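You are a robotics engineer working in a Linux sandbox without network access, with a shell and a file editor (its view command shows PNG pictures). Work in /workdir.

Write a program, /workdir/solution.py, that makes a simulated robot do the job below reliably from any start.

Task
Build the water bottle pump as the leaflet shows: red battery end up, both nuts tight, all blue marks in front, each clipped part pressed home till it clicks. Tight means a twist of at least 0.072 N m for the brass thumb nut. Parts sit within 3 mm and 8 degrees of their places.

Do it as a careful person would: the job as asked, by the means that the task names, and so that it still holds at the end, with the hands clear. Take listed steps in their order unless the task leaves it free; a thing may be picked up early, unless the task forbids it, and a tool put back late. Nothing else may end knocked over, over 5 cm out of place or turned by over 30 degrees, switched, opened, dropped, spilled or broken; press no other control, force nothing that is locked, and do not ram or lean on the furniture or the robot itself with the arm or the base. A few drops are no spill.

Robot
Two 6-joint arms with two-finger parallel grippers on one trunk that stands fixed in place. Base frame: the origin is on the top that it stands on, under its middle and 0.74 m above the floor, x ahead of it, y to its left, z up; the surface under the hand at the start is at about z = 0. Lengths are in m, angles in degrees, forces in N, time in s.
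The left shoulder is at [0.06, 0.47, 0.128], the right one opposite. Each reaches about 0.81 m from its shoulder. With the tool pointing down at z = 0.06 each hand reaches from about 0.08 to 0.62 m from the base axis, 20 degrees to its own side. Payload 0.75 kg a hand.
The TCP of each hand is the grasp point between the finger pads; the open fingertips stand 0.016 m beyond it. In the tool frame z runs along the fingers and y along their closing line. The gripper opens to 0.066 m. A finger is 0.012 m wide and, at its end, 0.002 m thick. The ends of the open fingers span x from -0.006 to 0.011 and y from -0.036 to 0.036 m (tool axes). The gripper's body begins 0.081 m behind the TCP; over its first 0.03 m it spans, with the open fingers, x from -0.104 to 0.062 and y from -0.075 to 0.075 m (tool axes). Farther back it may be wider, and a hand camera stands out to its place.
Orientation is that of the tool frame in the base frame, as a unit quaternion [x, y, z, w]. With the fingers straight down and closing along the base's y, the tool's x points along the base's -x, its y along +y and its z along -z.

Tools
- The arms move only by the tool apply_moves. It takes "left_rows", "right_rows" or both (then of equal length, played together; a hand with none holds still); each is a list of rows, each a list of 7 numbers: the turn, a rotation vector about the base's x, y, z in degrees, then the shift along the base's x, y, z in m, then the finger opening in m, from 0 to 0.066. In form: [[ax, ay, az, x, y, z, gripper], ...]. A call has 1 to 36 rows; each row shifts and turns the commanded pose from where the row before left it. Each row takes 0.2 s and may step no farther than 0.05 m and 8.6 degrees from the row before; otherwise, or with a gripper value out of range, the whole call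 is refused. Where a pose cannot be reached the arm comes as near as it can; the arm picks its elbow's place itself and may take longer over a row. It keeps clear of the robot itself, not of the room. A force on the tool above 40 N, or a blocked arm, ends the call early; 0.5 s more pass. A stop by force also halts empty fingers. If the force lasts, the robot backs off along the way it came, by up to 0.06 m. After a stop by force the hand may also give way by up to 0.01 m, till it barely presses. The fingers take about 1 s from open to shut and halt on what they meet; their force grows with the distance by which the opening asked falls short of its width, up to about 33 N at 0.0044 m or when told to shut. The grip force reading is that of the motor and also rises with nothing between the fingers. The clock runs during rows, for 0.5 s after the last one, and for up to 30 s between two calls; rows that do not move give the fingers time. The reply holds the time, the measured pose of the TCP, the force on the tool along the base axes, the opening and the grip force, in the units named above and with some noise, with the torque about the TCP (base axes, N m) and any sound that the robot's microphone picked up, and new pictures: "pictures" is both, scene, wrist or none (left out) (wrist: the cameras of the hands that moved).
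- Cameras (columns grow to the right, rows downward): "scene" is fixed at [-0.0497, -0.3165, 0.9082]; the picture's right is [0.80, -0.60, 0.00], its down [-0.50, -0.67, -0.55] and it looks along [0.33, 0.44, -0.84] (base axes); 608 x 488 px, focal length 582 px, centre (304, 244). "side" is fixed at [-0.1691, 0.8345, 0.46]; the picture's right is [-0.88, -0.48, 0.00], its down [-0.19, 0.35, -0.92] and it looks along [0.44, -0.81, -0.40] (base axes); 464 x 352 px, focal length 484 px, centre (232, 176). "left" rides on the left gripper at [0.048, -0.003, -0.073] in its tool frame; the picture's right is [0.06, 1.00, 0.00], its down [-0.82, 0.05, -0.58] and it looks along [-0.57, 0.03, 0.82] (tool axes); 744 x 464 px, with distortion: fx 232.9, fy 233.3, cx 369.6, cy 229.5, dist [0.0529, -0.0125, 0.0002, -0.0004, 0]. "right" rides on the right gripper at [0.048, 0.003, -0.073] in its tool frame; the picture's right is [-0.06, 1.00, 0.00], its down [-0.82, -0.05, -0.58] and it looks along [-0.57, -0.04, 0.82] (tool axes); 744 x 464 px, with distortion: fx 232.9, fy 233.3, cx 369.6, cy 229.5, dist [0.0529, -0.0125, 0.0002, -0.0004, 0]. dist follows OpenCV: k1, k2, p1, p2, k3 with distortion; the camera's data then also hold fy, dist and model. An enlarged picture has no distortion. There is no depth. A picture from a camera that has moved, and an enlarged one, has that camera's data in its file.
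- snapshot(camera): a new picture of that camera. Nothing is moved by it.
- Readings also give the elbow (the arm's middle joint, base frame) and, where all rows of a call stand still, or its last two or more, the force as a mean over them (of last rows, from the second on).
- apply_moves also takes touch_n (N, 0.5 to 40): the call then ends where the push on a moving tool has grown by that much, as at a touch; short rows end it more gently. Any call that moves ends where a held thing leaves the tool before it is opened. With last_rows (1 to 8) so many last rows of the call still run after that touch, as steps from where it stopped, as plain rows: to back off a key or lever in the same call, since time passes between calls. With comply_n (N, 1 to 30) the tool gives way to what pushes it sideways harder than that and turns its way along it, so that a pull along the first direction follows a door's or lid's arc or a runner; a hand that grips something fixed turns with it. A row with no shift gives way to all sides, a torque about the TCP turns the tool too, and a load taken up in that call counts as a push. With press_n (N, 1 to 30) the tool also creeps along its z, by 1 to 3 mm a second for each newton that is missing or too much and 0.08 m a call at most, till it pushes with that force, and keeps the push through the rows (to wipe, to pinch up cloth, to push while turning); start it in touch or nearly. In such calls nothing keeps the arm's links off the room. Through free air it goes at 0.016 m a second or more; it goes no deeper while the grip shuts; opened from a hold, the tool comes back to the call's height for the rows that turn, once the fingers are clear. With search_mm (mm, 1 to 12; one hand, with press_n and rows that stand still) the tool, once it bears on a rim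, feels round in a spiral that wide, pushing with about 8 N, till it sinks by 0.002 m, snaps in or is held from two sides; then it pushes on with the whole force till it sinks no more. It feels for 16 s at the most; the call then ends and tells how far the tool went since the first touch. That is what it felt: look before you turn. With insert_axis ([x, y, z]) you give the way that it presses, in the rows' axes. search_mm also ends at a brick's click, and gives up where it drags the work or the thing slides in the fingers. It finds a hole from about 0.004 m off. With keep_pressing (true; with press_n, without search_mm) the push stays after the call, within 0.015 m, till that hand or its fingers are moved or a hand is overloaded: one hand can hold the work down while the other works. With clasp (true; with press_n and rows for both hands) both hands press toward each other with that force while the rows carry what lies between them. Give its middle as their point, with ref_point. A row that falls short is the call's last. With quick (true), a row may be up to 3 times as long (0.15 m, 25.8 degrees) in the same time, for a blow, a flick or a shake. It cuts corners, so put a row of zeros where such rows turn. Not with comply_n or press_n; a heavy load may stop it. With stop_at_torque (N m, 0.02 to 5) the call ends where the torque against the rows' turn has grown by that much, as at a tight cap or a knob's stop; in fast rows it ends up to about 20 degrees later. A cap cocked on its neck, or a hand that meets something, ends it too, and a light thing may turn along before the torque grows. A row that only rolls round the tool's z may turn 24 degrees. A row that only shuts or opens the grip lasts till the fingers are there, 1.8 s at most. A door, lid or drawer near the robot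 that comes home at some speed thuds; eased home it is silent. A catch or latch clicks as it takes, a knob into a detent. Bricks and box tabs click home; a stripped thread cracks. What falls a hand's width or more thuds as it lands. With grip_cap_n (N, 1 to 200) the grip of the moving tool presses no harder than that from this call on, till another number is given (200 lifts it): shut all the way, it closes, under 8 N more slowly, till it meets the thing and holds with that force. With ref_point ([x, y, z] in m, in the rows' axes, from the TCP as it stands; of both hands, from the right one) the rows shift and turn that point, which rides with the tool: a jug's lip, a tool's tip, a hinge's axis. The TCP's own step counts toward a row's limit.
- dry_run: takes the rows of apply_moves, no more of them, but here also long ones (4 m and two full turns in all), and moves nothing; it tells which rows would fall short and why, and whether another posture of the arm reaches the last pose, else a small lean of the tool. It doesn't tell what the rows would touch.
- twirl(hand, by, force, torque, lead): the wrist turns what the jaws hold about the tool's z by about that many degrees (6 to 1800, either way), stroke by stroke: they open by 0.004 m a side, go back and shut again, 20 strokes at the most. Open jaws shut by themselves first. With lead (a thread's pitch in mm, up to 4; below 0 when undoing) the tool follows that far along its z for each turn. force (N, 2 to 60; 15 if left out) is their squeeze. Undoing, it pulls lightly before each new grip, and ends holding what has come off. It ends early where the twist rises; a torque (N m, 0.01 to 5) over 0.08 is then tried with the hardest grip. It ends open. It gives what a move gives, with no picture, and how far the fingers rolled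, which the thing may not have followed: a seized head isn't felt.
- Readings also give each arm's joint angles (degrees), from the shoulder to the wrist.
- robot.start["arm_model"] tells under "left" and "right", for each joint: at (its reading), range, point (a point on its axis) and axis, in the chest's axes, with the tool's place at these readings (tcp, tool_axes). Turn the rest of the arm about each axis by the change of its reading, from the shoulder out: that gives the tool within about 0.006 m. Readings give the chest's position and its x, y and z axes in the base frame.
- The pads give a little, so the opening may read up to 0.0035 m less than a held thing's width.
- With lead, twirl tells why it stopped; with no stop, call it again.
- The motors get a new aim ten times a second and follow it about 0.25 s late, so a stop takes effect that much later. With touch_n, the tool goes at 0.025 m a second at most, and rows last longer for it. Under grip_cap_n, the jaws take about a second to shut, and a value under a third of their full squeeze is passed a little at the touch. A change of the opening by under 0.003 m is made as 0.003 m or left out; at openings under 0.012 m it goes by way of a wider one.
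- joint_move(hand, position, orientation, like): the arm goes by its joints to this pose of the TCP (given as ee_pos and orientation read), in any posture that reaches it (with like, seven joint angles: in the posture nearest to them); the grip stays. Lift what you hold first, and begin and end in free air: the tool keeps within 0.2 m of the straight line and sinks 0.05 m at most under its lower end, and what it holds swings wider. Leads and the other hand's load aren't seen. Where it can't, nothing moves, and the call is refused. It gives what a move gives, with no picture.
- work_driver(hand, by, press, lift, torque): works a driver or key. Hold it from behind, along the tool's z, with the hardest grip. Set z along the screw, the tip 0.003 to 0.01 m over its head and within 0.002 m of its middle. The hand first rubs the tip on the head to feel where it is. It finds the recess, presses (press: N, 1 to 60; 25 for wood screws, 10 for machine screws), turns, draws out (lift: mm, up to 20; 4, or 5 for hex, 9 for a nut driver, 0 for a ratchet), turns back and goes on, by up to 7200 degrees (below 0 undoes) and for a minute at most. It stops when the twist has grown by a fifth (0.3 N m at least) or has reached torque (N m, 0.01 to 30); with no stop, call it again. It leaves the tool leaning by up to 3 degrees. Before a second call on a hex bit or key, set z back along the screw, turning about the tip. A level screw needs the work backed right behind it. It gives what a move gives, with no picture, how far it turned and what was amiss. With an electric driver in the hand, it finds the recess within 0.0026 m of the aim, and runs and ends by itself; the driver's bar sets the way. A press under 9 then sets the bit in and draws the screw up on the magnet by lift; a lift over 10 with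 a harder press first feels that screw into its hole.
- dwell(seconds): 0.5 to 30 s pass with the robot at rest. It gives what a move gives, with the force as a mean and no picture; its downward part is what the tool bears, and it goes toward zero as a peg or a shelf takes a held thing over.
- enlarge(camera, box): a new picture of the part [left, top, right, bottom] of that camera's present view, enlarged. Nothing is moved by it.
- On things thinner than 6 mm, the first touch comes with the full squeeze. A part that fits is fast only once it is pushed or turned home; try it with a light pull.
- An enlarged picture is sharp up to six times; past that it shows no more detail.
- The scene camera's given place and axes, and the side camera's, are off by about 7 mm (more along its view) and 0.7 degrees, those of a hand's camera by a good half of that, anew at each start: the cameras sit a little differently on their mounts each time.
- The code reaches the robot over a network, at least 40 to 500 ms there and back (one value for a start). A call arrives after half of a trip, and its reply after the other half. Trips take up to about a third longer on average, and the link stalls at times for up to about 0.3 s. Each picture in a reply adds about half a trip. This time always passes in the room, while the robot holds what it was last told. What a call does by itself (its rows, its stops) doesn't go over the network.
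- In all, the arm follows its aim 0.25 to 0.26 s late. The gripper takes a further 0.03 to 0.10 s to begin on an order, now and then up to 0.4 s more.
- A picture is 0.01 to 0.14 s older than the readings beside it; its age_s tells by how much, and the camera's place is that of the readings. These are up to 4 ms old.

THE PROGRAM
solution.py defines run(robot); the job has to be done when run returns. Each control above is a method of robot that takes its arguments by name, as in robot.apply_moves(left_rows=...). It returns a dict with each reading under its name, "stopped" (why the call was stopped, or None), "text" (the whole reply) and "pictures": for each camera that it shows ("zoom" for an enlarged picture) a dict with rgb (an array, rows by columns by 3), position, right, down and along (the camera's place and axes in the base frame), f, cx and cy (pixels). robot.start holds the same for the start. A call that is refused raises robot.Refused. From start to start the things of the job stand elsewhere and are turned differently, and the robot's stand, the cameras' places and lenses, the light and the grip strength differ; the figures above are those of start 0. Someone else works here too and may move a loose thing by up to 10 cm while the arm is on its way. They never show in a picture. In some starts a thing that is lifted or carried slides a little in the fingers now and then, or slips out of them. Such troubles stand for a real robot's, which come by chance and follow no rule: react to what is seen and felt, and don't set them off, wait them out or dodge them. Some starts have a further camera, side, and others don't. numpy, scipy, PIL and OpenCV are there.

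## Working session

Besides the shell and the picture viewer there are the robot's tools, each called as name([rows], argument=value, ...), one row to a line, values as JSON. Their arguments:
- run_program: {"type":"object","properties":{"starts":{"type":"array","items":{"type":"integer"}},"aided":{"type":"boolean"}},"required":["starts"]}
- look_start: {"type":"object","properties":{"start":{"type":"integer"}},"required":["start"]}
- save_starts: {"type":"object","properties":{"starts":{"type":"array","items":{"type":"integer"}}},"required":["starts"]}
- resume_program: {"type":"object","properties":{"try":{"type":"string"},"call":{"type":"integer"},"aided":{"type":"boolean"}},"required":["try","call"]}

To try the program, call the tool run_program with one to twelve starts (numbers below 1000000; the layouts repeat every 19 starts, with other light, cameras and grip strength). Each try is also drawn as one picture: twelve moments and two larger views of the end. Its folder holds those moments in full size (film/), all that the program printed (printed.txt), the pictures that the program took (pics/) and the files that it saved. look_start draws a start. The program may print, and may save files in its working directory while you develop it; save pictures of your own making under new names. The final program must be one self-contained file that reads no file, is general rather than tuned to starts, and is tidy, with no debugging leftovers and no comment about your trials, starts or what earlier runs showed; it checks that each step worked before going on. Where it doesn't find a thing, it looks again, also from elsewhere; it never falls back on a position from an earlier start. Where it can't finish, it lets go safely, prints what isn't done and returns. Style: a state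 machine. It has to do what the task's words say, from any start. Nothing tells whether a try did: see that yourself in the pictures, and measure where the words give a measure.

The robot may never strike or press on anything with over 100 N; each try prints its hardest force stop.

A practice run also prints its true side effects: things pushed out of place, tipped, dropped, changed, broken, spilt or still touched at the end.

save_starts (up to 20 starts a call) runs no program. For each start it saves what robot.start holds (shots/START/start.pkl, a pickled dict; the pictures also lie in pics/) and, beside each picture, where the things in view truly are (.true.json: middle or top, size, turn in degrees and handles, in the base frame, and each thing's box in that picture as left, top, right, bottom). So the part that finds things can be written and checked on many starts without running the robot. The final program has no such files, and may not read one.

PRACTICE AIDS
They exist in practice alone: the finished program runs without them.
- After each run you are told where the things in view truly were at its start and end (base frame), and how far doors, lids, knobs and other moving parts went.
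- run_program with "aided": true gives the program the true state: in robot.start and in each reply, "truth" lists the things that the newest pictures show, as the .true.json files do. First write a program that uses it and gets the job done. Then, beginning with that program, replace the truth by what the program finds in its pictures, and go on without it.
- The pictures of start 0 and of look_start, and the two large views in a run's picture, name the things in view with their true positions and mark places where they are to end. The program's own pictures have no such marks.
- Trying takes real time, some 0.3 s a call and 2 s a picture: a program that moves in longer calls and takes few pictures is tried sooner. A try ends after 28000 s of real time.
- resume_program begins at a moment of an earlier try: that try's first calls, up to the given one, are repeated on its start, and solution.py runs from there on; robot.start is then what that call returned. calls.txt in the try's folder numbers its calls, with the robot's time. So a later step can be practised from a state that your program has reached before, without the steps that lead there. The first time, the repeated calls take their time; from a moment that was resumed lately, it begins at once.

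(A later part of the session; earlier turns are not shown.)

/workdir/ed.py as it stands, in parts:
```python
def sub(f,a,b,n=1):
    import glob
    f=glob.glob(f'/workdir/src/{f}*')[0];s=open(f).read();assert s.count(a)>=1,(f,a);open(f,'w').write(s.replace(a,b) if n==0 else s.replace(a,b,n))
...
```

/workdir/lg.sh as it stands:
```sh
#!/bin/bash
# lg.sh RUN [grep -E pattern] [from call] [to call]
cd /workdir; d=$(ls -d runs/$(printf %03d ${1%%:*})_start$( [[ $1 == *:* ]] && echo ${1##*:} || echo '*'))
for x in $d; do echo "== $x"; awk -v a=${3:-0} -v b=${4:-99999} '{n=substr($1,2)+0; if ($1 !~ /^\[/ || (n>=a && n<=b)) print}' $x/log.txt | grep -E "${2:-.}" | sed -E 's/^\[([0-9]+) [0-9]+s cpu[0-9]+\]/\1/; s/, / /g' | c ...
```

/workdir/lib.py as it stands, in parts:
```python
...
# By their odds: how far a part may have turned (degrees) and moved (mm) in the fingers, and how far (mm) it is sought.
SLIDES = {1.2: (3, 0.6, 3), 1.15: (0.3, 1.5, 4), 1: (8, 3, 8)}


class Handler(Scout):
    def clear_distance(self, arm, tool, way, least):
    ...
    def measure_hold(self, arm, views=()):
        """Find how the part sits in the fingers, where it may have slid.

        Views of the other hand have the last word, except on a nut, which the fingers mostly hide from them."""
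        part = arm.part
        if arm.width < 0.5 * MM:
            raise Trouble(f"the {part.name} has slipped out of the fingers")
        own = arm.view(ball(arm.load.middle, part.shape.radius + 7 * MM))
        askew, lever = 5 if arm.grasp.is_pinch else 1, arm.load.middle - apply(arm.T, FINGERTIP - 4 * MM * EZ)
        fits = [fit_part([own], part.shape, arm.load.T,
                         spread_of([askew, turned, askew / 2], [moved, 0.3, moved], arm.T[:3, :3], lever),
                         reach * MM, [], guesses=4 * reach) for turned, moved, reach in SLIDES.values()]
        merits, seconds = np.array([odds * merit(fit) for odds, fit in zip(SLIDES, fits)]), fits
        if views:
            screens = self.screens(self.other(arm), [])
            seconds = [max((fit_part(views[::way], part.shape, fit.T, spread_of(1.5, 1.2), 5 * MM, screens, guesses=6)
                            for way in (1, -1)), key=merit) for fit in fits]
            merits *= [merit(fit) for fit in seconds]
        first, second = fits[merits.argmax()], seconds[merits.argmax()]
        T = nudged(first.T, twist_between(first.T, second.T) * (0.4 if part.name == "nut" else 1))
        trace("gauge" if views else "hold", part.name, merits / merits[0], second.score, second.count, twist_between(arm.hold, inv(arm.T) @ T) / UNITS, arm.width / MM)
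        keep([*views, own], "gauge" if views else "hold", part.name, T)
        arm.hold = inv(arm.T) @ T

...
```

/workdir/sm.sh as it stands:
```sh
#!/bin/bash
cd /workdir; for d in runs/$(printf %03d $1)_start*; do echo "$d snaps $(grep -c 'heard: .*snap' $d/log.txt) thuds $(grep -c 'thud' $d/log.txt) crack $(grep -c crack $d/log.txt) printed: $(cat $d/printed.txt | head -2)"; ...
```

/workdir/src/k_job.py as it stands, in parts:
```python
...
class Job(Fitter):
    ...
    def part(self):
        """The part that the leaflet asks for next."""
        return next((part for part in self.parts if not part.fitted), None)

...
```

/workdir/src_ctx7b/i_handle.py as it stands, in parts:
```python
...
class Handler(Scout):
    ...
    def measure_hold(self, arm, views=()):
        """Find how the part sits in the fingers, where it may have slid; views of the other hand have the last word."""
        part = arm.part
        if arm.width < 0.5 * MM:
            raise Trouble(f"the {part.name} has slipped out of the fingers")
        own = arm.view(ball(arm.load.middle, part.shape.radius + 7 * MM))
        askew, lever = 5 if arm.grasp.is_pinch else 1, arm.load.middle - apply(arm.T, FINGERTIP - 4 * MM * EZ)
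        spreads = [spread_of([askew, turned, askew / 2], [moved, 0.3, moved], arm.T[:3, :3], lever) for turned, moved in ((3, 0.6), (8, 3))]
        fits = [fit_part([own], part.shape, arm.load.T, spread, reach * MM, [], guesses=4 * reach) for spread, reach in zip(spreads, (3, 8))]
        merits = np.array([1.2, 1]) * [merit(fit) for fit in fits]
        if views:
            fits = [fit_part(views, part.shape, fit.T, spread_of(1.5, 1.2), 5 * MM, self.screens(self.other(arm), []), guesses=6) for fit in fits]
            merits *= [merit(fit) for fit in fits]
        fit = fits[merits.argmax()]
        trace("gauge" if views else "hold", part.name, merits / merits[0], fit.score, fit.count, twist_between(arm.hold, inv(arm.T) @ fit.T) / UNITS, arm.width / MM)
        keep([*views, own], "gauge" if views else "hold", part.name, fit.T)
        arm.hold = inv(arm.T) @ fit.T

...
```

```bash
cd /workdir && W=200 ./lg.sh 48:121 "." 640 690; W=200 ./lg.sh 48:122 "approach|sink|press|gauge|pump|RESULT" 702 752
```

```text
== runs/048_start121
641 hold shell [1.0 0.96 0.83] 0.8 276 [0.54 -0.18 -0.3 -0.5 -0.72 -0.48] 56.4
641 STATE carrying shell 
641 plan shell 0.05 held l(34,7 t1@8 x@89 p1 c0 o3.0)
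643   approach 97.0 [-1.3 -0.79 -0.45] [0.03 0.02 -0.49] [4.1 -6.9 2.5]
648 gauge shell [1.0 0.96 0.83] 0.645 370 [-0.21 -0.69 -2.22 0.33 -0.07 -0.51] 56.4
648 pump 0.543 540 [-0.04 -0.05 -0.7 -0.36 0.14 0.3] [0.0 0.0 -0.35 0.14 -0.62 -0.63]
649   approach 94.0 [0.16 -0.56 0.7] [-0.82 -0.12 0.62] [2.1 -2.8 1.6]
650   approach 91.0 [0.05 -0.21 -2.25] [-0.49 0.02 0.59] [4.0 -6.2 3.0]
651   approach 88.0 [0.05 -0.21 0.75] [-0.49 0.02 0.59] [4.7 -6.1 2.0]
652   sink 4.0 [0.26 -0.38 85.05] [3.9 -6.5 1.0] 
653   sink 5.552 [0.45 -0.52 80.46] [3.8 -4.9 2.0] 
654   sink 6.886 [0.26 -0.34 74.27] [5.4 -8.2 1.2] 
655   sink 9.0 [0.19 -0.18 65.37] [5.1 -6.9 1.2] 
656   sink 9.0 [0.31 -0.22 55.67] [5.0 -6.9 1.1] 
657   sink 9.0 [0.22 -0.27 46.47] [4.7 -6.1 1.2] 
658   sink 9.0 [0.45 -0.46 37.76] [4.1 -5.8 1.2] 
659   sink 9.0 [0.35 -0.42 29.16] [4.0 -6.2 1.7] 
660   sink 9.0 [0.26 -0.21 19.75] [3.0 -5.6 0.9] 
661   sink 9.0 [0.34 -0.66 10.21] [2.6 -5.0 0.3] 
662   sink 9.0 [0.66 -0.9 1.79] [1.5 -2.5 0.6] 
662 sunk shell 0 1.792
662 STATE releasing shell 
663   press 6 [-0.63 0.36 -0.88] [-2.4 3.6 2.9] 
664   press 11 [-0.44 0.36 -1.18] [2.5 -3.3 13.3] 
665   press 16 [-0.43 0.19 -1.32] [0.2 -1.1 14.6] 
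667 STATE checking shell 
672 pump 0.62 107 [0.04 0.02 0.59 0.39 -0.33 -0.08] [0.0 0.0 -1.05 -0.22 -0.49 0.3]
672 RESULT shell 0.682 [-0.11 0.37 -3.21 -0.47 0.41 0.85]
672 STATE clipping shell 
675   approach 20.0 [0.88 -0.14 3.26] [-0.48 -0.24 -0.15] [0.9 -2.7 1.8]
676   approach 14.0 [0.56 0.53 -0.53] [-0.38 -0.18 -0.21] [1.6 -3.1 2.0]
677   approach 9.5 [-0.64 0.59 -1.72] [-0.28 -0.13 -0.25] [2.3 -2.5 2.3]
678   approach 5.0 [0.07 0.04 0.96] [-0.48 -0.23 -0.27] [2.5 -2.2 0.6]
679   sink 4.0 [-0.34 0.58 1.57] [2.2 -2.2 1.5] 
680   sink 4.0 [-0.01 -0.01 1.45] [1.9 -1.4 10.5] 
681   press 8 [-0.33 0.58 0.57] [-2.7 2.1 8.7] 
682   press 14 [-0.08 0.39 0.4] [-1.2 2.5 14.0] 
683   press 20 [0.12 0.59 0.2] [-1.9 1.8 18.4] 
684    > apply_moves {} None ["left joints allow a turn about the tool's z of: [280.0 -60.0]" 'heard: snap']
684   press 25 [-0.18 0.4 -0.4] [1.6 -1.0 23.4] snap
685 STATE going_on shell 
685 STATE locating lid 
690 inspect lid 0.556 [0.56 0.56 0.56] [0.13 -0.34 1.01] [0.0 -0.0 1.0]
690 STATE taking lid 
690 plan lid 0.439 l(32,-6 t0@-48 x@90 p0 c0.0 o4.5) l(34,7 t0@0 x@90 p0 c0.0 o3.0)
== runs/048_start122
705   approach 97.0 [0.14 0.35 -0.17] [0.03 0.06 0.42] [3.5 -2.6 0.6]
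710 gauge shell [1.0 0.96 0.83] 0.689 460 [-0.94 -0.64 -1.04 -0.99 0.4 -0.19] 56.4
710 pump 0.517 569 [-0.05 -0.03 -0.65 -0.41 0.43 0.41] [0.0 0.0 -0.7 0.44 -1.56 -0.47]
711   approach 94.0 [-1.68 -0.14 1.42] [-0.39 0.2 -0.2] [0.4 -0.8 0.4]
712   approach 91.0 [0.76 -1.18 -0.09] [-0.76 -0.31 -0.32] [1.7 -1.7 2.1]
713   approach 88.0 [0.69 -0.51 -0.17] [-0.52 -0.27 -0.51] [1.6 -1.2 0.8]
714   approach 94.0 [1.1 -0.64 0.12] [-0.44 -0.32 -0.99] [-4.3 4.4 0.0]
715   approach 91.0 [0.21 0.81 -1.26] [-0.1 -0.08 -0.64] [4.4 -3.8 0.9]
716   approach 88.0 [0.5 0.33 -0.46] [-0.26 -0.03 -0.49] [3.3 -2.3 1.1]
717   sink 4.0 [0.84 0.64 84.04] [3.9 -4.0 1.3] 
718   sink 5.255 [0.62 0.12 78.55] [2.6 -1.5 1.4] 
719   sink 8.228 [0.06 0.31 70.09] [2.0 -3.0 0.5] 
720   sink 9.0 [0.12 0.56 60.71] [1.8 -0.7 2.1] 
721   sink 9.0 [-0.07 0.46 51.95] [1.3 -0.4 1.2] 
722   sink 9.0 [0.62 -0.29 43.39] [-0.3 0.3 1.0] 
723   sink 9.0 [-0.33 0.03 34.73] [0.2 0.0 2.1] 
724   sink 9.0 [-0.69 0.23 25.89] [-1.5 0.5 -0.2] 
725   sink 9.0 [0.26 0.32 17.14] [-0.3 -1.3 1.8] 
726   sink 9.0 [-0.28 0.13 7.11] [0.1 -1.2 1.4] 
727   sink 7.107 [0.54 -0.39 1.42] [0.7 0.3 4.8] 
728   press 6 [-0.33 0.23 -0.3] [0.1 -0.2 9.0] 
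729   press 11 [-0.43 0.31 -0.53] [1.5 -2.1 14.3] 
730   press 16 [-0.48 0.77 -0.96] [1.2 -3.5 15.6] 
737 pump 0.633 80 [-0.01 -0.01 0.57 0.44 -0.01 -0.03] [0.0 0.0 -1.35 0.02 -1.14 0.41]
737 RESULT shell 0.654 [-0.04 -0.04 -3.23 -0.19 1.03 0.77]
740   approach 20.0 [0.65 -0.21 -0.15] [-0.63 -0.81 0.17] [1.4 -1.2 2.0]
741   approach 14.0 [-1.32 -0.55 3.14] [-0.08 0.13 -0.24] [1.4 -1.6 2.2]
742   approach 9.5 [-0.12 -0.91 1.23] [-0.28 0.02 -0.25] [0.0 -0.5 1.5]
743   approach 5.0 [0.49 -0.39 0.92] [-0.23 -0.08 -0.25] [-0.3 -1.6 0.9]
744   sink 4.0 [0.04 0.32 1.84] [0.5 -1.2 1.3] 
745   sink 4.0 [0.03 -0.15 0.82] [1.3 -2.3 10.4] 
746   press 8 [0.52 0.35 0.75] [-2.5 1.9 8.3] 
747   press 14 [0.52 0.45 0.55] [0.7 -1.3 15.5] 
748   press 20 [0.34 0.59 0.55] [-0.3 0.2 19.3] 
749   press 25 [0.35 0.06 -0.46] [0.0 -3.0 22.8] snap
```

```bash
cd /workdir && python3 - <<'E'
from ed import *
sub('i_','''SLIDES = {1.2: (3, 0.6, 3), 1.15: (0.3, 1.5, 4), 1: (8, 3, 8)}
''','''SLIDES = {1.2: (3, 0.6, 3), 1.15: (0.3, 1.5, 4), 1: (8, 3, 8)}
# The other hand's view is trusted less on a nut, which the fingers mostly hide, and not on the shell's heading.
TRUST = dict(nut=0.4, shell=[1, 1, 0, 1, 1, 1])
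''')
sub('i_','''        """Find how the part sits in the fingers, where it may have slid.

        Views of the other hand have the last word, except on a nut, which the fingers mostly hide from them."""
''','''        """Find how the part sits in the fingers, where it may have slid; views of the other hand have the last word."""
''')
sub('i_','(0.4 if part.name == "nut" else 1))','TRUST.get(part.name, 1))')
E
grep -n "def twist_between" -A8 src/a_geom.py; grep -n "def nudged" -A6 src/a_geom.py; python3 final.py; ./mk.sh exp/all.py; cp -r src src_ctx14a
```

```text
75:def twist_between(A, B):
76-    return np.r_[rotvec(B[:3, :3] @ A[:3, :3].T), B[:3, 3] - A[:3, 3]]
77-
78-
79-def swing(a, b):
80-    """The shortest rotation that takes direction a to direction b."""
81-    axis = np.cross(a, b)
82-    if norm(axis) < 1e-9:
83-        return np.eye(3) if a @ b > 0 else rot(np.pi * unit(np.cross(a, EX + 0.3 * EY)))
70:def nudged(T, twist):
71-    """T turned about its own origin and shifted, both along the outer axes."""
72-    return pose(rot(twist[:3]) @ T[:3, :3], T[:3, 3] + twist[3:])
73-
74-
75-def twist_between(A, B):
76-    return np.r_[rotvec(B[:3, :3] @ A[:3, :3].T), B[:3, 3] - A[:3, 3]]
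unused: ['_', 'run']
undefined: []
local unused distance {'far'}
local unused cost {'R'}
2377 lines; 0 over 120; longest 120
```

run_program(starts=[131,132,133,134,135,136,137,138,139,140,141,142])

```text
start 131: the program ran to its end; ended at 1916 s after 908 calls; force stops 0; side effects: none; picture: runs/051_start131/film.png
truly, at the start (base frame, m): red valve middle [0.446, 0.244, 0.017], turned -175.0 degrees; blue battery middle [0.298, 0.159, 0.042], turned -98.0 degrees; white spacer middle [0.31, 0.2, 0.043], turned -90.0 degrees; white spacer middle [0.31, 0.26, 0.043], turned -90.0 degrees; green circuit board middle [0.395, 0.2, 0.027], turned -90.0 degrees; blue lamp ring middle [0.352, -0.251, 0.013], turned 2.0 degrees; pump head middle [0.364, 0.333, 0.02], turned 56.0 degrees; pump motor middle [0.248, 0.32, 0.021], turned 52.0 degrees; brass thumb nut middle [0.24, -0.065, 0.014], turned -90.0 degrees; brass thumb nut middle [0.24, -0.12, 0.014], turned -90.0 degrees; black pump shell middle [0.448, 0.023, 0.038], turned -126.0 degrees; grey pump lid middle [0.319, -0.087, 0.022], turned 31.0 degrees; silver key middle [0.314, -0.191, 0.017], turned 33.0 degrees; steel spout middle [0.435, -0.09, 0.016], turned -152.0 degrees; pump base middle [0.345, 0.035, 0.067], turned -90.0 degrees; pump parts board middle [0.325, 0.035, 0.026], turned -90.0 degrees
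truly, at the end (base frame, m): red valve middle [0.346, 0.046, 0.057], turned 94.0 degrees; blue battery middle [0.345, 0.02, 0.082], turned -130.0 degrees; white spacer middle [0.346, 0.069, 0.082], turned -141.0 degrees; white spacer middle [0.345, 0.002, 0.082], turned 113.0 degrees; green circuit board middle [0.345, 0.035, 0.121], turned -91.0 degrees; blue lamp ring middle [0.345, 0.019, 0.153], turned -56.0 degrees; pump head middle [0.345, 0.046, 0.066], turned -4.0 degrees; pump motor middle [0.345, 0.046, 0.092], turned 83.0 degrees; brass thumb nut middle [0.346, 0.069, 0.123], turned -104.0 degrees; brass thumb nut middle [0.345, 0.001, 0.123], turned -128.0 degrees; black pump shell middle [0.345, 0.035, 0.09], turned -89.0 degrees; grey pump lid middle [0.345, 0.035, 0.145], turned -89.0 degrees; silver key middle [0.346, 0.019, 0.16], turned -24.0 degrees; steel spout middle [0.344, 0.094, 0.177], turned -89.0 degrees; tea towel middle [0.291, 0.482, 0.02], its own corners [[0.404, 0.407, 0.029], [0.404, 0.556, 0.005], [0.19, 0.556, 0.005], [0.182, 0.411, 0.024]], 25% lying open; white towel tub middle [0.293, 0.48, 0.025], turned -90.0 degrees

start 132: the program ran to its end; ended at 1910 s after 972 calls; force stops 0; side effects: none; picture: runs/051_start132/film.png
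truly, at the start (base frame, m): red valve middle [0.264, 0.114, 0.017], turned -128.0 degrees; blue battery middle [0.31, 0.135, 0.042], turned -90.0 degrees; white spacer middle [0.31, 0.2, 0.043], turned -90.0 degrees; white spacer middle [0.31, 0.26, 0.043], turned -90.0 degrees; green circuit board middle [0.395, 0.2, 0.027], turned -90.0 degrees; blue lamp ring middle [0.316, -0.284, 0.01], turned 106.0 degrees; pump head middle [0.284, 0.051, 0.02], turned 11.0 degrees; pump motor middle [0.195, 0.182, 0.021], turned 28.0 degrees; brass thumb nut middle [0.24, -0.065, 0.014], turned -90.0 degrees; brass thumb nut middle [0.24, -0.12, 0.014], turned -90.0 degrees; black pump shell middle [0.458, -0.015, 0.038], turned 96.0 degrees; grey pump lid middle [0.332, -0.149, 0.022], turned -55.0 degrees; silver key middle [0.204, -0.176, 0.017], turned -95.0 degrees; steel spout middle [0.439, -0.129, 0.016], turned -114.0 degrees; pump base middle [0.345, 0.035, 0.067], turned -90.0 degrees; pump parts board middle [0.325, 0.035, 0.026], turned -90.0 degrees
truly, at the end (base frame, m): red valve middle [0.342, 0.043, 0.058], turned -46.0 degrees; blue battery middle [0.342, 0.017, 0.082], turned -61.0 degrees; white spacer middle [0.342, 0.066, 0.082], turned -136.0 degrees; white spacer middle [0.343, -0.001, 0.082], turned 112.0 degrees; green circuit board middle [0.342, 0.032, 0.121], turned -90.0 degrees; blue lamp ring middle [0.343, 0.017, 0.153], turned -64.0 degrees; pump head middle [0.342, 0.044, 0.066], turned -63.0 degrees; pump motor middle [0.342, 0.044, 0.092], turned -112.0 degrees; brass thumb nut middle [0.341, 0.067, 0.123], turned -81.0 degrees; brass thumb nut middle [0.342, -0.001, 0.123], turned -177.0 degrees; black pump shell middle [0.342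, 0.033, 0.09], turned -88.0 degrees; grey pump lid middle [0.342, 0.033, 0.145], turned -86.0 degrees; silver key middle [0.343, 0.017, 0.16], turned 102.0 degrees; steel spout middle [0.338, 0.091, 0.177], turned -87.0 degrees; tea towel middle [0.291, 0.482, 0.02], its own corners [[0.404, 0.407, 0.029], [0.404, 0.556, 0.005], [0.19, 0.556, 0.005], [0.182, 0.411, 0.024]], 25% lying open; white towel tub middle [0.293, 0.48, 0.025], turned -90.0 degrees

start 133: the program ran to its end; ended at 1617 s after 886 calls; force stops 0; side effects: none; picture: runs/051_start133/film.png
truly, at the start (base frame, m): red valve middle [0.343, 0.182, 0.017], turned -21.0 degrees; blue battery middle [0.297, 0.214, 0.042], turned 35.0 degrees; white spacer middle [0.31, 0.25, 0.043], turned -90.0 degrees; white spacer middle [0.31, 0.31, 0.043], turned -90.0 degrees; green circuit board middle [0.395, 0.25, 0.027], turned -90.0 degrees; blue lamp ring middle [0.327, -0.161, 0.013], turned -132.0 degrees; pump head middle [0.277, 0.409, 0.016], turned -47.0 degrees; pump motor middle [0.408, 0.337, 0.021], turned -145.0 degrees; brass thumb nut middle [0.24, -0.015, 0.014], turned -90.0 degrees; brass thumb nut middle [0.24, -0.07, 0.014], turned -90.0 degrees; black pump shell middle [0.437, -0.036, 0.038], turned 108.0 degrees; grey pump lid middle [0.312, -0.068, 0.022], turned -74.0 degrees; silver key middle [0.165, -0.171, 0.008], turned 10.0 degrees; steel spout middle [0.461, -0.191, 0.013], turned -1.0 degrees; tea towel middle [0.291, 0.532, 0.02], its own corners [[0.404, 0.457, 0.029], [0.404, 0.606, 0.005], [0.19, 0.606, 0.005], [0.182, 0.461, 0.024]], 25% lying open; white towel tub middle [0.293, 0.53, 0.025], turned -90.0 degrees
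truly, at the end (base frame, m): red valve middle [0.346, 0.096, 0.057], turned -155.0 degrees; blue battery middle [0.345, 0.07, 0.082], turned -157.0 degrees; white spacer middle [0.346, 0.119, 0.082], turned 46.0 degrees; white spacer middle [0.344, 0.051, 0.082], turned -156.0 degrees; green circuit board middle [0.344, 0.085, 0.121], turned -92.0 degrees; blue lamp ring middle [0.344, 0.069, 0.153], turned -75.0 degrees; pump head middle [0.345, 0.096, 0.066], turned 133.0 degrees; pump motor middle [0.345, 0.096, 0.092], turned 49.0 degrees; brass thumb nut middle [0.346, 0.119, 0.123], turned 26.0 degrees; brass thumb nut middle [0.345, 0.051, 0.123], turned 51.0 degrees; black pump shell middle [0.345, 0.085, 0.09], turned -93.0 degrees; grey pump lid middle [0.345, 0.085, 0.145], turned -95.0 degrees; silver key middle [0.344, 0.069, 0.16], turned -138.0 degrees; steel spout middle [0.349, 0.144, 0.177], turned -94.0 degrees; tea towel middle [0.291, 0.532, 0.02], its own corners [[0.404, 0.457, 0.029], [0.404, 0.606, 0.005], [0.19, 0.606, 0.005], [0.182, 0.461, 0.024]], 25% lying open; white towel tub middle [0.293, 0.53, 0.025], turned -90.0 degrees

start 134: the program ran to its end; ended at 1731 s after 929 calls; force stops 0; side effects: none; picture: runs/051_start134/film.png
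truly, at the start (base frame, m): red valve middle [0.258, 0.033, 0.017], turned 173.0 degrees; blue battery middle [0.3, 0.205, 0.042], turned 109.0 degrees; white spacer middle [0.31, 0.25, 0.043], turned -90.0 degrees; white spacer middle [0.31, 0.31, 0.043], turned -90.0 degrees; green circuit board middle [0.395, 0.25, 0.027], turned -90.0 degrees; blue lamp ring middle [0.354, -0.236, 0.009], turned 103.0 degrees; pump head middle [0.203, 0.235, 0.02], turned -34.0 degrees; pump motor middle [0.422, 0.345, 0.021], turned -33.0 degrees; brass thumb nut middle [0.269, -0.051, 0.014], turned 146.0 degrees; brass thumb nut middle [0.256, -0.093, 0.014], turned -54.0 degrees; black pump shell middle [0.453, 0.046, 0.038], turned 82.0 degrees; grey pump lid middle [0.32, -0.05, 0.022], turned -90.0 degrees; silver key middle [0.279, -0.147, 0.017], turned -37.0 degrees; steel spout middle [0.465, -0.122, 0.013], turned -98.0 degrees; pump base middle [0.345, 0.085, 0.067], turned -90.0 degrees; pump parts board middle [0.325, 0.085, 0.026], turned -90.0 degrees
truly, at the end (base frame, m): red valve middle [0.346, 0.095, 0.057], turned -81.0 degrees; blue battery middle [0.345, 0.069, 0.082], turned 75.0 degrees; white spacer middle [0.345, 0.118, 0.082], turned -135.0 degrees; white spacer middle [0.345, 0.05, 0.082], turned -156.0 degrees; green circuit board middle [0.345, 0.084, 0.121], turned -90.0 degrees; blue lamp ring middle [0.346, 0.069, 0.153], turned -78.0 degrees; pump head middle [0.345, 0.096, 0.066], turned 116.0 degrees; pump motor middle [0.345, 0.096, 0.092], turned 86.0 degrees; brass thumb nut middle [0.345, 0.051, 0.123], turned 49.0 degrees; brass thumb nut middle [0.346, 0.119, 0.123], turned -126.0 degrees; black pump shell middle [0.345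, 0.085, 0.09], turned -91.0 degrees; grey pump lid middle [0.345, 0.085, 0.145], turned -90.0 degrees; silver key middle [0.345, 0.069, 0.16], turned -89.0 degrees; steel spout middle [0.346, 0.144, 0.177], turned -90.0 degrees; tea towel middle [0.291, 0.532, 0.02], its own corners [[0.404, 0.457, 0.029], [0.404, 0.606, 0.005], [0.19, 0.606, 0.005], [0.182, 0.461, 0.024]], 25% lying open; white towel tub middle [0.293, 0.53, 0.025], turned -90.0 degrees

start 135: the program ran to its end; ended at 1800 s after 907 calls; force stops 0; side effects: none; picture: runs/051_start135/film.png
truly, at the start (base frame, m): red valve middle [0.284, 0.089, 0.017], turned -16.0 degrees; blue battery middle [0.296, 0.21, 0.042], turned -46.0 degrees; white spacer middle [0.31, 0.25, 0.043], turned -90.0 degrees; white spacer middle [0.31, 0.31, 0.043], turned -90.0 degrees; green circuit board middle [0.395, 0.25, 0.027], turned -90.0 degrees; blue lamp ring middle [0.352, -0.177, 0.013], turned 150.0 degrees; pump head middle [0.253, 0.183, 0.02], turned 93.0 degrees; pump motor middle [0.231, 0.431, 0.012], turned -140.0 degrees; brass thumb nut middle [0.24, -0.015, 0.014], turned -90.0 degrees; brass thumb nut middle [0.238, -0.114, 0.014], turned -102.0 degrees; black pump shell middle [0.447, -0.019, 0.038], turned -28.0 degrees; grey pump lid middle [0.32, -0.05, 0.022], turned -90.0 degrees; silver key middle [0.167, -0.127, 0.008], turned 61.0 degrees; steel spout middle [0.469, -0.115, 0.011], turned 142.0 degrees; pump base middle [0.345, 0.085, 0.067], turned -90.0 degrees; pump parts board middle [0.325, 0.085, 0.026], turned -90.0 degrees
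truly, at the end (base frame, m): red valve middle [0.346, 0.096, 0.057], turned 74.0 degrees; blue battery middle [0.345, 0.07, 0.082], turned 116.0 degrees; white spacer middle [0.344, 0.052, 0.082], turned -147.0 degrees; white spacer middle [0.346, 0.119, 0.082], turned 24.0 degrees; green circuit board middle [0.344, 0.086, 0.121], turned -92.0 degrees; blue lamp ring middle [0.344, 0.069, 0.153], turned -96.0 degrees; pump head middle [0.345, 0.096, 0.066], turned -111.0 degrees; pump motor middle [0.345, 0.096, 0.092], turned -137.0 degrees; brass thumb nut middle [0.344, 0.051, 0.123], turned -8.0 degrees; brass thumb nut middle [0.346, 0.119, 0.123], turned 25.0 degrees; black pump shell middle [0.345, 0.085, 0.09], turned -91.0 degrees; grey pump lid middle [0.345, 0.085, 0.145], turned -92.0 degrees; silver key middle [0.345, 0.069, 0.16], turned 88.0 degrees; steel spout middle [0.347, 0.144, 0.177], turned -91.0 degrees; tea towel middle [0.291, 0.532, 0.02], its own corners [[0.404, 0.457, 0.029], [0.404, 0.606, 0.005], [0.19, 0.606, 0.005], [0.182, 0.461, 0.024]], 25% lying open; white towel tub middle [0.293, 0.53, 0.025], turned -90.0 degrees

start 136: the program ran to its end; ended at 1572 s after 847 calls; force stops 0; side effects: none; picture: runs/051_start136/film.png
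truly, at the start (base frame, m): red valve middle [0.394, 0.338, 0.017], turned -26.0 degrees; blue battery middle [0.328, 0.196, 0.042], turned 158.0 degrees; white spacer middle [0.31, 0.25, 0.043], turned -90.0 degrees; white spacer middle [0.31, 0.31, 0.043], turned -90.0 degrees; green circuit board middle [0.395, 0.25, 0.027], turned -90.0 degrees; blue lamp ring middle [0.146, -0.161, 0.004], turned 96.0 degrees; pump head middle [0.355, 0.365, 0.02], turned 75.0 degrees; pump motor middle [0.262, 0.137, 0.021], turned -40.0 degrees; brass thumb nut middle [0.24, -0.015, 0.014], turned -90.0 degrees; brass thumb nut middle [0.24, -0.07, 0.014], turned -90.0 degrees; black pump shell middle [0.415, -0.016, 0.038], turned 169.0 degrees; grey pump lid middle [0.304, -0.076, 0.022], turned 100.0 degrees; silver key middle [0.215, -0.138, 0.017], turned 42.0 degrees; steel spout middle [0.401, -0.114, 0.016], turned 142.0 degrees; tea towel middle [0.291, 0.532, 0.02], its own corners [[0.404, 0.457, 0.029], [0.404, 0.606, 0.005], [0.19, 0.606, 0.005], [0.182, 0.461, 0.024]], 25% lying open; white towel tub middle [0.293, 0.53, 0.025], turned -90.0 degrees
truly, at the end (base frame, m): red valve middle [0.345, 0.095, 0.057], turned -98.0 degrees; blue battery middle [0.345, 0.069, 0.082], turned 116.0 degrees; white spacer middle [0.346, 0.119, 0.082], turned 48.0 degrees; white spacer middle [0.345, 0.051, 0.082], turned -154.0 degrees; green circuit board middle [0.345, 0.085, 0.121], turned -90.0 degrees; blue lamp ring middle [0.346, 0.069, 0.153], turned -126.0 degrees; pump head middle [0.345, 0.096, 0.066], turned -170.0 degrees; pump motor middle [0.345, 0.096, 0.092], turned 109.0 degrees; brass thumb nut middle [0.345, 0.119, 0.123], turned 69.0 degrees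; brass thumb nut middle [0.345, 0.051, 0.123], turned -82.0 degrees; black pump shell middle [0.345, 0.085, 0.09], turned -88.0 degrees; grey pump lid middle [0.345, 0.085, 0.145], turned -87.0 degrees; silver key middle [0.346, 0.069, 0.16], turned -3.0 degrees; steel spout middle [0.342, 0.144, 0.177], turned -86.0 degrees; tea towel middle [0.291, 0.532, 0.02], its own corners [[0.404, 0.457, 0.029], [0.404, 0.606, 0.005], [0.19, 0.606, 0.005], [0.182, 0.461, 0.024]], 25% lying open; white towel tub middle [0.293, 0.53, 0.025], turned -90.0 degrees

start 137: the program ran to its end; ended at 1843 s after 963 calls; force stops 0; side effects: none; picture: runs/051_start137/film.png
truly, at the start (base frame, m): red valve middle [0.255, 0.166, 0.017], turned -104.0 degrees; blue battery middle [0.3, 0.105, 0.042], turned 1.0 degrees; white spacer middle [0.31, 0.2, 0.043], turned -90.0 degrees; white spacer middle [0.31, 0.26, 0.043], turned -90.0 degrees; green circuit board middle [0.395, 0.2, 0.027], turned -90.0 degrees; blue lamp ring middle [0.346, -0.314, 0.004], turned 107.0 degrees; pump head middle [0.256, 0.098, 0.02], turned -8.0 degrees; pump motor middle [0.236, 0.004, 0.021], turned 103.0 degrees; brass thumb nut middle [0.24, -0.065, 0.014], turned -90.0 degrees; brass thumb nut middle [0.243, -0.146, 0.014], turned 136.0 degrees; black pump shell middle [0.435, 0.079, 0.038], turned 84.0 degrees; grey pump lid middle [0.32, -0.1, 0.022], turned -90.0 degrees; silver key middle [0.289, -0.191, 0.017], turned -52.0 degrees; steel spout middle [0.464, -0.089, 0.014], turned -129.0 degrees; pump base middle [0.345, 0.035, 0.067], turned -90.0 degrees; pump parts board middle [0.325, 0.035, 0.026], turned -90.0 degrees
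truly, at the end (base frame, m): red valve middle [0.345, 0.045, 0.057], turned -138.0 degrees; blue battery middle [0.345, 0.019, 0.082], turned -90.0 degrees; white spacer middle [0.345, 0.068, 0.082], turned 56.0 degrees; white spacer middle [0.345, 0.001, 0.082], turned 113.0 degrees; green circuit board middle [0.344, 0.034, 0.121], turned -91.0 degrees; blue lamp ring middle [0.345, 0.019, 0.153], turned -48.0 degrees; pump head middle [0.345, 0.046, 0.066], turned -93.0 degrees; pump motor middle [0.345, 0.046, 0.092], turned -97.0 degrees; brass thumb nut middle [0.345, 0.069, 0.123], turned -85.0 degrees; brass thumb nut middle [0.345, 0.001, 0.123], turned 86.0 degrees; black pump shell middle [0.345, 0.035, 0.09], turned -91.0 degrees; grey pump lid middle [0.345, 0.035, 0.145], turned -91.0 degrees; silver key middle [0.345, 0.019, 0.16], turned -127.0 degrees; steel spout middle [0.346, 0.094, 0.177], turned -90.0 degrees; tea towel middle [0.291, 0.482, 0.02], its own corners [[0.404, 0.407, 0.029], [0.404, 0.556, 0.005], [0.19, 0.556, 0.005], [0.182, 0.411, 0.024]], 25% lying open; white towel tub middle [0.293, 0.48, 0.025], turned -90.0 degrees

start 138: the program ran to its end; ended at 1709 s after 918 calls; force stops 0; side effects: none; picture: runs/051_start138/film.png
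truly, at the start (base frame, m): red valve middle [0.363, 0.371, 0.017], turned -19.0 degrees; blue battery middle [0.292, 0.212, 0.042], turned -64.0 degrees; white spacer middle [0.31, 0.25, 0.043], turned -90.0 degrees; white spacer middle [0.31, 0.31, 0.043], turned -90.0 degrees; green circuit board middle [0.395, 0.25, 0.027], turned -90.0 degrees; blue lamp ring middle [0.284, -0.13, 0.013], turned 31.0 degrees; pump head middle [0.246, 0.022, 0.02], turned -10.0 degrees; pump motor middle [0.285, 0.126, 0.021], turned -13.0 degrees; brass thumb nut middle [0.248, -0.044, 0.014], turned 90.0 degrees; brass thumb nut middle [0.233, -0.11, 0.014], turned 2.0 degrees; black pump shell middle [0.404, -0.034, 0.038], turned 83.0 degrees; grey pump lid middle [0.32, -0.05, 0.022], turned -90.0 degrees; silver key middle [0.309, -0.234, 0.007], turned -78.0 degrees; steel spout middle [0.434, -0.143, 0.015], turned 120.0 degrees; pump base middle [0.345, 0.085, 0.067], turned -90.0 degrees; pump parts board middle [0.325, 0.085, 0.026], turned -90.0 degrees
truly, at the end (base frame, m): red valve middle [0.345, 0.096, 0.057], turned -93.0 degrees; blue battery middle [0.345, 0.07, 0.082], turned -78.0 degrees; white spacer middle [0.344, 0.051, 0.082], turned -137.0 degrees; white spacer middle [0.345, 0.119, 0.082], turned 24.0 degrees; green circuit board middle [0.345, 0.084, 0.121], turned -91.0 degrees; blue lamp ring middle [0.344, 0.068, 0.153], turned 28.0 degrees; pump head middle [0.345, 0.096, 0.066], turned 20.0 degrees; pump motor middle [0.345, 0.096, 0.092], turned 92.0 degrees; brass thumb nut middle [0.345, 0.051, 0.123], turned -86.0 degrees; brass thumb nut middle [0.345, 0.119, 0.123], turned -52.0 degrees; black pump shell middle [0.345, 0.085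, 0.09], turned -93.0 degrees; grey pump lid middle [0.345, 0.085, 0.145], turned -92.0 degrees; silver key middle [0.344, 0.069, 0.16], turned 84.0 degrees; steel spout middle [0.347, 0.144, 0.177], turned -92.0 degrees; tea towel middle [0.291, 0.532, 0.02], its own corners [[0.404, 0.457, 0.029], [0.404, 0.606, 0.005], [0.19, 0.606, 0.005], [0.182, 0.461, 0.024]], 25% lying open; white towel tub middle [0.293, 0.53, 0.025], turned -90.0 degrees

start 139: the program ran to its end; ended at 413 s after 222 calls; force stops 0; side effects: none; picture: runs/051_start139/film.png
truly, at the start (base frame, m): red valve middle [0.202, 0.203, 0.017], turned 159.0 degrees; blue battery middle [0.334, 0.154, 0.042], turned 174.0 degrees; white spacer middle [0.31, 0.2, 0.043], turned -90.0 degrees; white spacer middle [0.31, 0.26, 0.043], turned -90.0 degrees; green circuit board middle [0.395, 0.2, 0.027], turned -90.0 degrees; blue lamp ring middle [0.185, -0.221, 0.011], turned 117.0 degrees; pump head middle [0.148, 0.351, 0.011], turned 178.0 degrees; pump motor middle [0.246, 0.0, 0.021], turned 163.0 degrees; brass thumb nut middle [0.247, -0.109, 0.014], turned 171.0 degrees; brass thumb nut middle [0.259, -0.173, 0.014], turned -151.0 degrees; black pump shell middle [0.448, -0.11, 0.038], turned 12.0 degrees; grey pump lid middle [0.32, -0.1, 0.022], turned -90.0 degrees; silver key middle [0.315, -0.269, 0.017], turned 114.0 degrees; steel spout middle [0.394, -0.203, 0.016], turned -166.0 degrees; pump base middle [0.345, 0.035, 0.067], turned -90.0 degrees; pump parts board middle [0.325, 0.035, 0.026], turned -90.0 degrees
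truly, at the end (base frame, m): red valve middle [0.345, 0.045, 0.057], turned 130.0 degrees; blue battery middle [0.345, 0.019, 0.082], turned 68.0 degrees; white spacer middle [0.31, 0.2, 0.043], turned -90.0 degrees; white spacer middle [0.31, 0.26, 0.043], turned -90.0 degrees; green circuit board middle [0.395, 0.2, 0.027], turned -90.0 degrees; blue lamp ring middle [0.185, -0.221, 0.011], turned 117.0 degrees; pump head middle [0.148, 0.351, 0.011], turned 178.0 degrees; pump motor middle [0.246, 0.001, 0.021], turned 93.0 degrees; brass thumb nut middle [0.247, -0.109, 0.014], turned 171.0 degrees; brass thumb nut middle [0.259, -0.173, 0.014], turned -151.0 degrees; black pump shell middle [0.448, -0.11, 0.038], turned 12.0 degrees; grey pump lid middle [0.32, -0.1, 0.022], turned -90.0 degrees; silver key middle [0.315, -0.269, 0.017], turned 114.0 degrees; steel spout middle [0.394, -0.203, 0.016], turned -166.0 degrees; tea towel middle [0.291, 0.482, 0.02], its own corners [[0.404, 0.407, 0.029], [0.404, 0.556, 0.005], [0.19, 0.556, 0.005], [0.182, 0.411, 0.024]], 25% lying open; white towel tub middle [0.293, 0.48, 0.025], turned -90.0 degrees
Not finished (the left arm has fallen short). Not fitted: head, motor, spacer, spacer, circuit, nut, nut, shell, lid, spout, ring, key

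start 140: the program ran to its end; ended at 1592 s after 865 calls; force stops 0; side effects: none; picture: runs/051_start140/film.png
truly, at the start (base frame, m): red valve middle [0.404, 0.315, 0.017], turned 127.0 degrees; blue battery middle [0.29, 0.137, 0.042], turned -116.0 degrees; white spacer middle [0.31, 0.25, 0.043], turned -90.0 degrees; white spacer middle [0.31, 0.31, 0.043], turned -90.0 degrees; green circuit board middle [0.395, 0.25, 0.027], turned -90.0 degrees; blue lamp ring middle [0.323, -0.301, 0.004], turned 163.0 degrees; pump head middle [0.244, 0.074, 0.02], turned -178.0 degrees; pump motor middle [0.259, 0.244, 0.021], turned -21.0 degrees; brass thumb nut middle [0.24, -0.015, 0.014], turned -90.0 degrees; brass thumb nut middle [0.224, -0.076, 0.014], turned -135.0 degrees; black pump shell middle [0.456, 0.117, 0.038], turned -76.0 degrees; grey pump lid middle [0.32, -0.05, 0.022], turned -90.0 degrees; silver key middle [0.198, -0.15, 0.017], turned -23.0 degrees; steel spout middle [0.468, -0.162, 0.01], turned -102.0 degrees; pump base middle [0.345, 0.085, 0.067], turned -90.0 degrees; pump parts board middle [0.325, 0.085, 0.026], turned -90.0 degrees
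truly, at the end (base frame, m): red valve middle [0.345, 0.097, 0.057], turned 112.0 degrees; blue battery middle [0.345, 0.07, 0.082], turned -159.0 degrees; white spacer middle [0.345, 0.12, 0.083], turned 44.0 degrees; white spacer middle [0.345, 0.052, 0.083], turned -149.0 degrees; green circuit board middle [0.344, 0.084, 0.122], turned -91.0 degrees; blue lamp ring middle [0.346, 0.07, 0.153], turned 99.0 degrees; pump head middle [0.345, 0.097, 0.066], turned 93.0 degrees; pump motor middle [0.345, 0.097, 0.092], turned 82.0 degrees; brass thumb nut middle [0.345, 0.052, 0.123], turned -132.0 degrees; brass thumb nut middle [0.345, 0.12, 0.123], turned 101.0 degrees; black pump shell middle [0.345, 0.086, 0.09], turned -91.0 degrees; grey pump lid middle [0.345, 0.086, 0.145], turned -91.0 degrees; silver key middle [0.344, 0.07, 0.16], turned 77.0 degrees; steel spout middle [0.345, 0.145, 0.177], turned -90.0 degrees; tea towel middle [0.291, 0.532, 0.02], its own corners [[0.404, 0.457, 0.029], [0.404, 0.606, 0.005], [0.19, 0.606, 0.005], [0.182, 0.461, 0.024]], 25% lying open; white towel tub middle [0.293, 0.53, 0.025], turned -90.0 degrees

start 141: the program ran to its end; ended at 1696 s after 992 calls; force stops 0; side effects: none; picture: runs/051_start141/film.png
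truly, at the start (base frame, m): red valve middle [0.338, 0.347, 0.017], turned 169.0 degrees; blue battery middle [0.31, 0.185, 0.042], turned -90.0 degrees; white spacer middle [0.31, 0.25, 0.043], turned -90.0 degrees; white spacer middle [0.31, 0.31, 0.043], turned -90.0 degrees; green circuit board middle [0.395, 0.25, 0.027], turned -90.0 degrees; blue lamp ring middle [0.329, -0.284, 0.004], turned -116.0 degrees; pump head middle [0.212, 0.357, 0.02], turned -80.0 degrees; pump motor middle [0.263, 0.163, 0.021], turned 134.0 degrees; brass thumb nut middle [0.24, -0.015, 0.014], turned -90.0 degrees; brass thumb nut middle [0.229, -0.092, 0.014], turned -170.0 degrees; black pump shell middle [0.442, 0.078, 0.038], turned 85.0 degrees; grey pump lid middle [0.32, -0.05, 0.022], turned -90.0 degrees; silver key middle [0.199, -0.136, 0.017], turned 47.0 degrees; steel spout middle [0.442, -0.095, 0.016], turned -150.0 degrees; tea towel middle [0.291, 0.532, 0.02], its own corners [[0.404, 0.457, 0.029], [0.404, 0.606, 0.005], [0.19, 0.606, 0.005], [0.182, 0.461, 0.024]], 25% lying open; white towel tub middle [0.293, 0.53, 0.025], turned -90.0 degrees
truly, at the end (base frame, m): red valve middle [0.346, 0.096, 0.057], turned 10.0 degrees; blue battery middle [0.345, 0.069, 0.082], turned -137.0 degrees; white spacer middle [0.345, 0.12, 0.082], turned -131.0 degrees; white spacer middle [0.345, 0.051, 0.082], turned -156.0 degrees; green circuit board middle [0.344, 0.086, 0.121], turned -90.0 degrees; blue lamp ring middle [0.345, 0.069, 0.153], turned 36.0 degrees; pump head middle [0.345, 0.096, 0.066], turned 45.0 degrees; pump motor middle [0.345, 0.096, 0.092], turned 72.0 degrees; brass thumb nut middle [0.345, 0.119, 0.123], turned -83.0 degrees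; brass thumb nut middle [0.345, 0.051, 0.123], turned 28.0 degrees; black pump shell middle [0.345, 0.085, 0.09], turned -91.0 degrees; grey pump lid middle [0.345, 0.085, 0.145], turned -91.0 degrees; silver key middle [0.345, 0.069, 0.16], turned -178.0 degrees; steel spout middle [0.346, 0.144, 0.177], turned -90.0 degrees; tea towel middle [0.291, 0.532, 0.02], its own corners [[0.404, 0.457, 0.029], [0.404, 0.606, 0.005], [0.19, 0.606, 0.005], [0.182, 0.461, 0.024]], 25% lying open; white towel tub middle [0.293, 0.53, 0.025], turned -90.0 degrees

start 142: the program ran to its end; ended at 1234 s after 700 calls; force stops 0; side effects: none; picture: runs/051_start142/film.png
truly, at the start (base frame, m): red valve middle [0.177, 0.25, 0.008], turned -149.0 degrees; blue battery middle [0.321, 0.109, 0.042], turned 141.0 degrees; white spacer middle [0.31, 0.2, 0.043], turned -90.0 degrees; white spacer middle [0.31, 0.26, 0.043], turned -90.0 degrees; green circuit board middle [0.395, 0.2, 0.027], turned -90.0 degrees; blue lamp ring middle [0.331, -0.219, 0.013], turned -88.0 degrees; pump head middle [0.261, 0.005, 0.02], turned 125.0 degrees; pump motor middle [0.364, 0.132, 0.021], turned 130.0 degrees; brass thumb nut middle [0.24, -0.065, 0.014], turned -90.0 degrees; brass thumb nut middle [0.25, -0.166, 0.014], turned -103.0 degrees; black pump shell middle [0.446, -0.096, 0.038], turned -176.0 degrees; grey pump lid middle [0.329, -0.1, 0.022], turned -94.0 degrees; silver key middle [0.315, -0.297, 0.008], turned 66.0 degrees; steel spout middle [0.481, -0.177, 0.011], turned 131.0 degrees; pump base middle [0.345, 0.035, 0.067], turned -90.0 degrees; pump parts board middle [0.325, 0.035, 0.026], turned -90.0 degrees
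truly, at the end (base frame, m): red valve middle [0.346, 0.046, 0.057], turned 121.0 degrees; blue battery middle [0.344, 0.02, 0.082], turned 111.0 degrees; white spacer middle [0.31, 0.2, 0.043], turned -90.0 degrees; white spacer middle [0.31, 0.26, 0.043], turned -90.0 degrees; green circuit board middle [0.395, 0.2, 0.027], turned -90.0 degrees; blue lamp ring middle [0.331, -0.219, 0.013], turned -88.0 degrees; pump head middle [0.345, 0.046, 0.066], turned 157.0 degrees; pump motor middle [0.24, 0.004, 0.021], turned -170.0 degrees; brass thumb nut middle [0.24, -0.065, 0.014], turned -90.0 degrees; brass thumb nut middle [0.25, -0.166, 0.014], turned -103.0 degrees; black pump shell middle [0.446, -0.096, 0.038], turned -176.0 degrees; grey pump lid middle [0.329, -0.1, 0.022], turned -94.0 degrees; silver key middle [0.315, -0.297, 0.008], turned 66.0 degrees; steel spout middle [0.481, -0.177, 0.011], turned 131.0 degrees; tea towel middle [0.291, 0.482, 0.02], its own corners [[0.404, 0.407, 0.029], [0.404, 0.556, 0.005], [0.19, 0.556, 0.005], [0.182, 0.411, 0.024]], 25% lying open; white towel tub middle [0.293, 0.48, 0.025], turned -90.0 degrees
Not finished (the motor was not where it was expected). Not fitted: motor, spacer, spacer, circuit, nut, nut, shell, lid, spout, ring, key
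```

```bash
cd /workdir; ./sm.sh 51 | cut -c1-130 | awk '!/^   /{n=0} /^   /{n++; if(n>6) next} {print}'; W=190 ./lg.sh 51:139 "STATE|plan|TROUBLE|>|shove|inspect" 125 175 | head -60
```

```text
runs/051_start131 snaps 6 thuds 0 crack 0 printed: 
runs/051_start132 snaps 6 thuds 0 crack 0 printed: 
runs/051_start133 snaps 6 thuds 0 crack 0 printed: 
runs/051_start134 snaps 6 thuds 0 crack 0 printed: 
runs/051_start135 snaps 6 thuds 0 crack 0 printed: 
   222 TROUBLE the left arm has fallen short
runs/051_start136 snaps 6 thuds 0 crack 0 printed: 
runs/051_start137 snaps 6 thuds 0 crack 0 printed: 
   240 TROUBLE stopped in row 4 (left hand): the held thing left the tool; the commanded pose is now the measured one
runs/051_start138 snaps 6 thuds 0 crack 0 printed: 
runs/051_start139 snaps 0 thuds 0 crack 0 printed: Not finished (the left arm has fallen short). Not fitted: head, motor, spacer, 
   158 TROUBLE the left arm has fallen short
   162 TROUBLE the left arm has fallen short
   166 TROUBLE the left arm has fallen short
   170 TROUBLE the left arm has fallen short
   174 TROUBLE the left arm has fallen short
   178 TROUBLE the left arm has fallen short
runs/051_start140 snaps 6 thuds 0 crack 0 printed: 
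   587 TROUBLE the left hand has met something
runs/051_start141 snaps 6 thuds 0 crack 0 printed: 
   98 TROUBLE the fingers missed the valve
   106 TROUBLE the valve was not where it was expected
runs/051_start142 snaps 1 thuds 4 crack 0 printed: Not finished (the motor was not where it was expected). Not fitted: motor, spac
   162 TROUBLE the head has been moved
   170 TROUBLE the head was not where it was expected
   239 TROUBLE stopped in row 13 (left hand): the held thing left the tool; the commanded pose is now the measured one
   259 TROUBLE stopped in row 22 (left hand): the held thing left the tool; the commanded pose is now the measured one
   303 TROUBLE the motor was not where it was expected
   333 TROUBLE the motor was not where it was expected
== runs/051_start139
131 STATE carrying battery 
131 plan battery 0.082 held l(37,3 t1@-165 x@-90 p1 c0 o3.0)
149 STATE releasing battery 
151 STATE checking battery 
156 STATE going_on battery 
156 STATE locating head 
158 TROUBLE the left arm has fallen short
158 STATE recovering head 
159    > dwell {'seconds': 0.5} None []
160    > dwell {'seconds': 0.5} None []
160 STATE locating head 
161    > joint_move {'hand': 'left'} None []
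162 TROUBLE the left arm has fallen short
162 STATE recovering head 
163    > dwell {'seconds': 0.5} None []
164    > dwell {'seconds': 0.5} None []
164 STATE locating head 
165    > joint_move {'hand': 'left'} None []
166 TROUBLE the left arm has fallen short
166 STATE recovering head 
167    > dwell {'seconds': 0.5} None []
168    > dwell {'seconds': 0.5} None []
168 STATE locating head 
169    > joint_move {'hand': 'left'} None []
170 TROUBLE the left arm has fallen short
170 STATE recovering head 
171    > dwell {'seconds': 0.5} None []
172    > dwell {'seconds': 0.5} None []
172 STATE locating head 
173    > joint_move {'hand': 'left'} None []
174 TROUBLE the left arm has fallen short
174 STATE recovering head 
175    > dwell {'seconds': 0.5} None []
```

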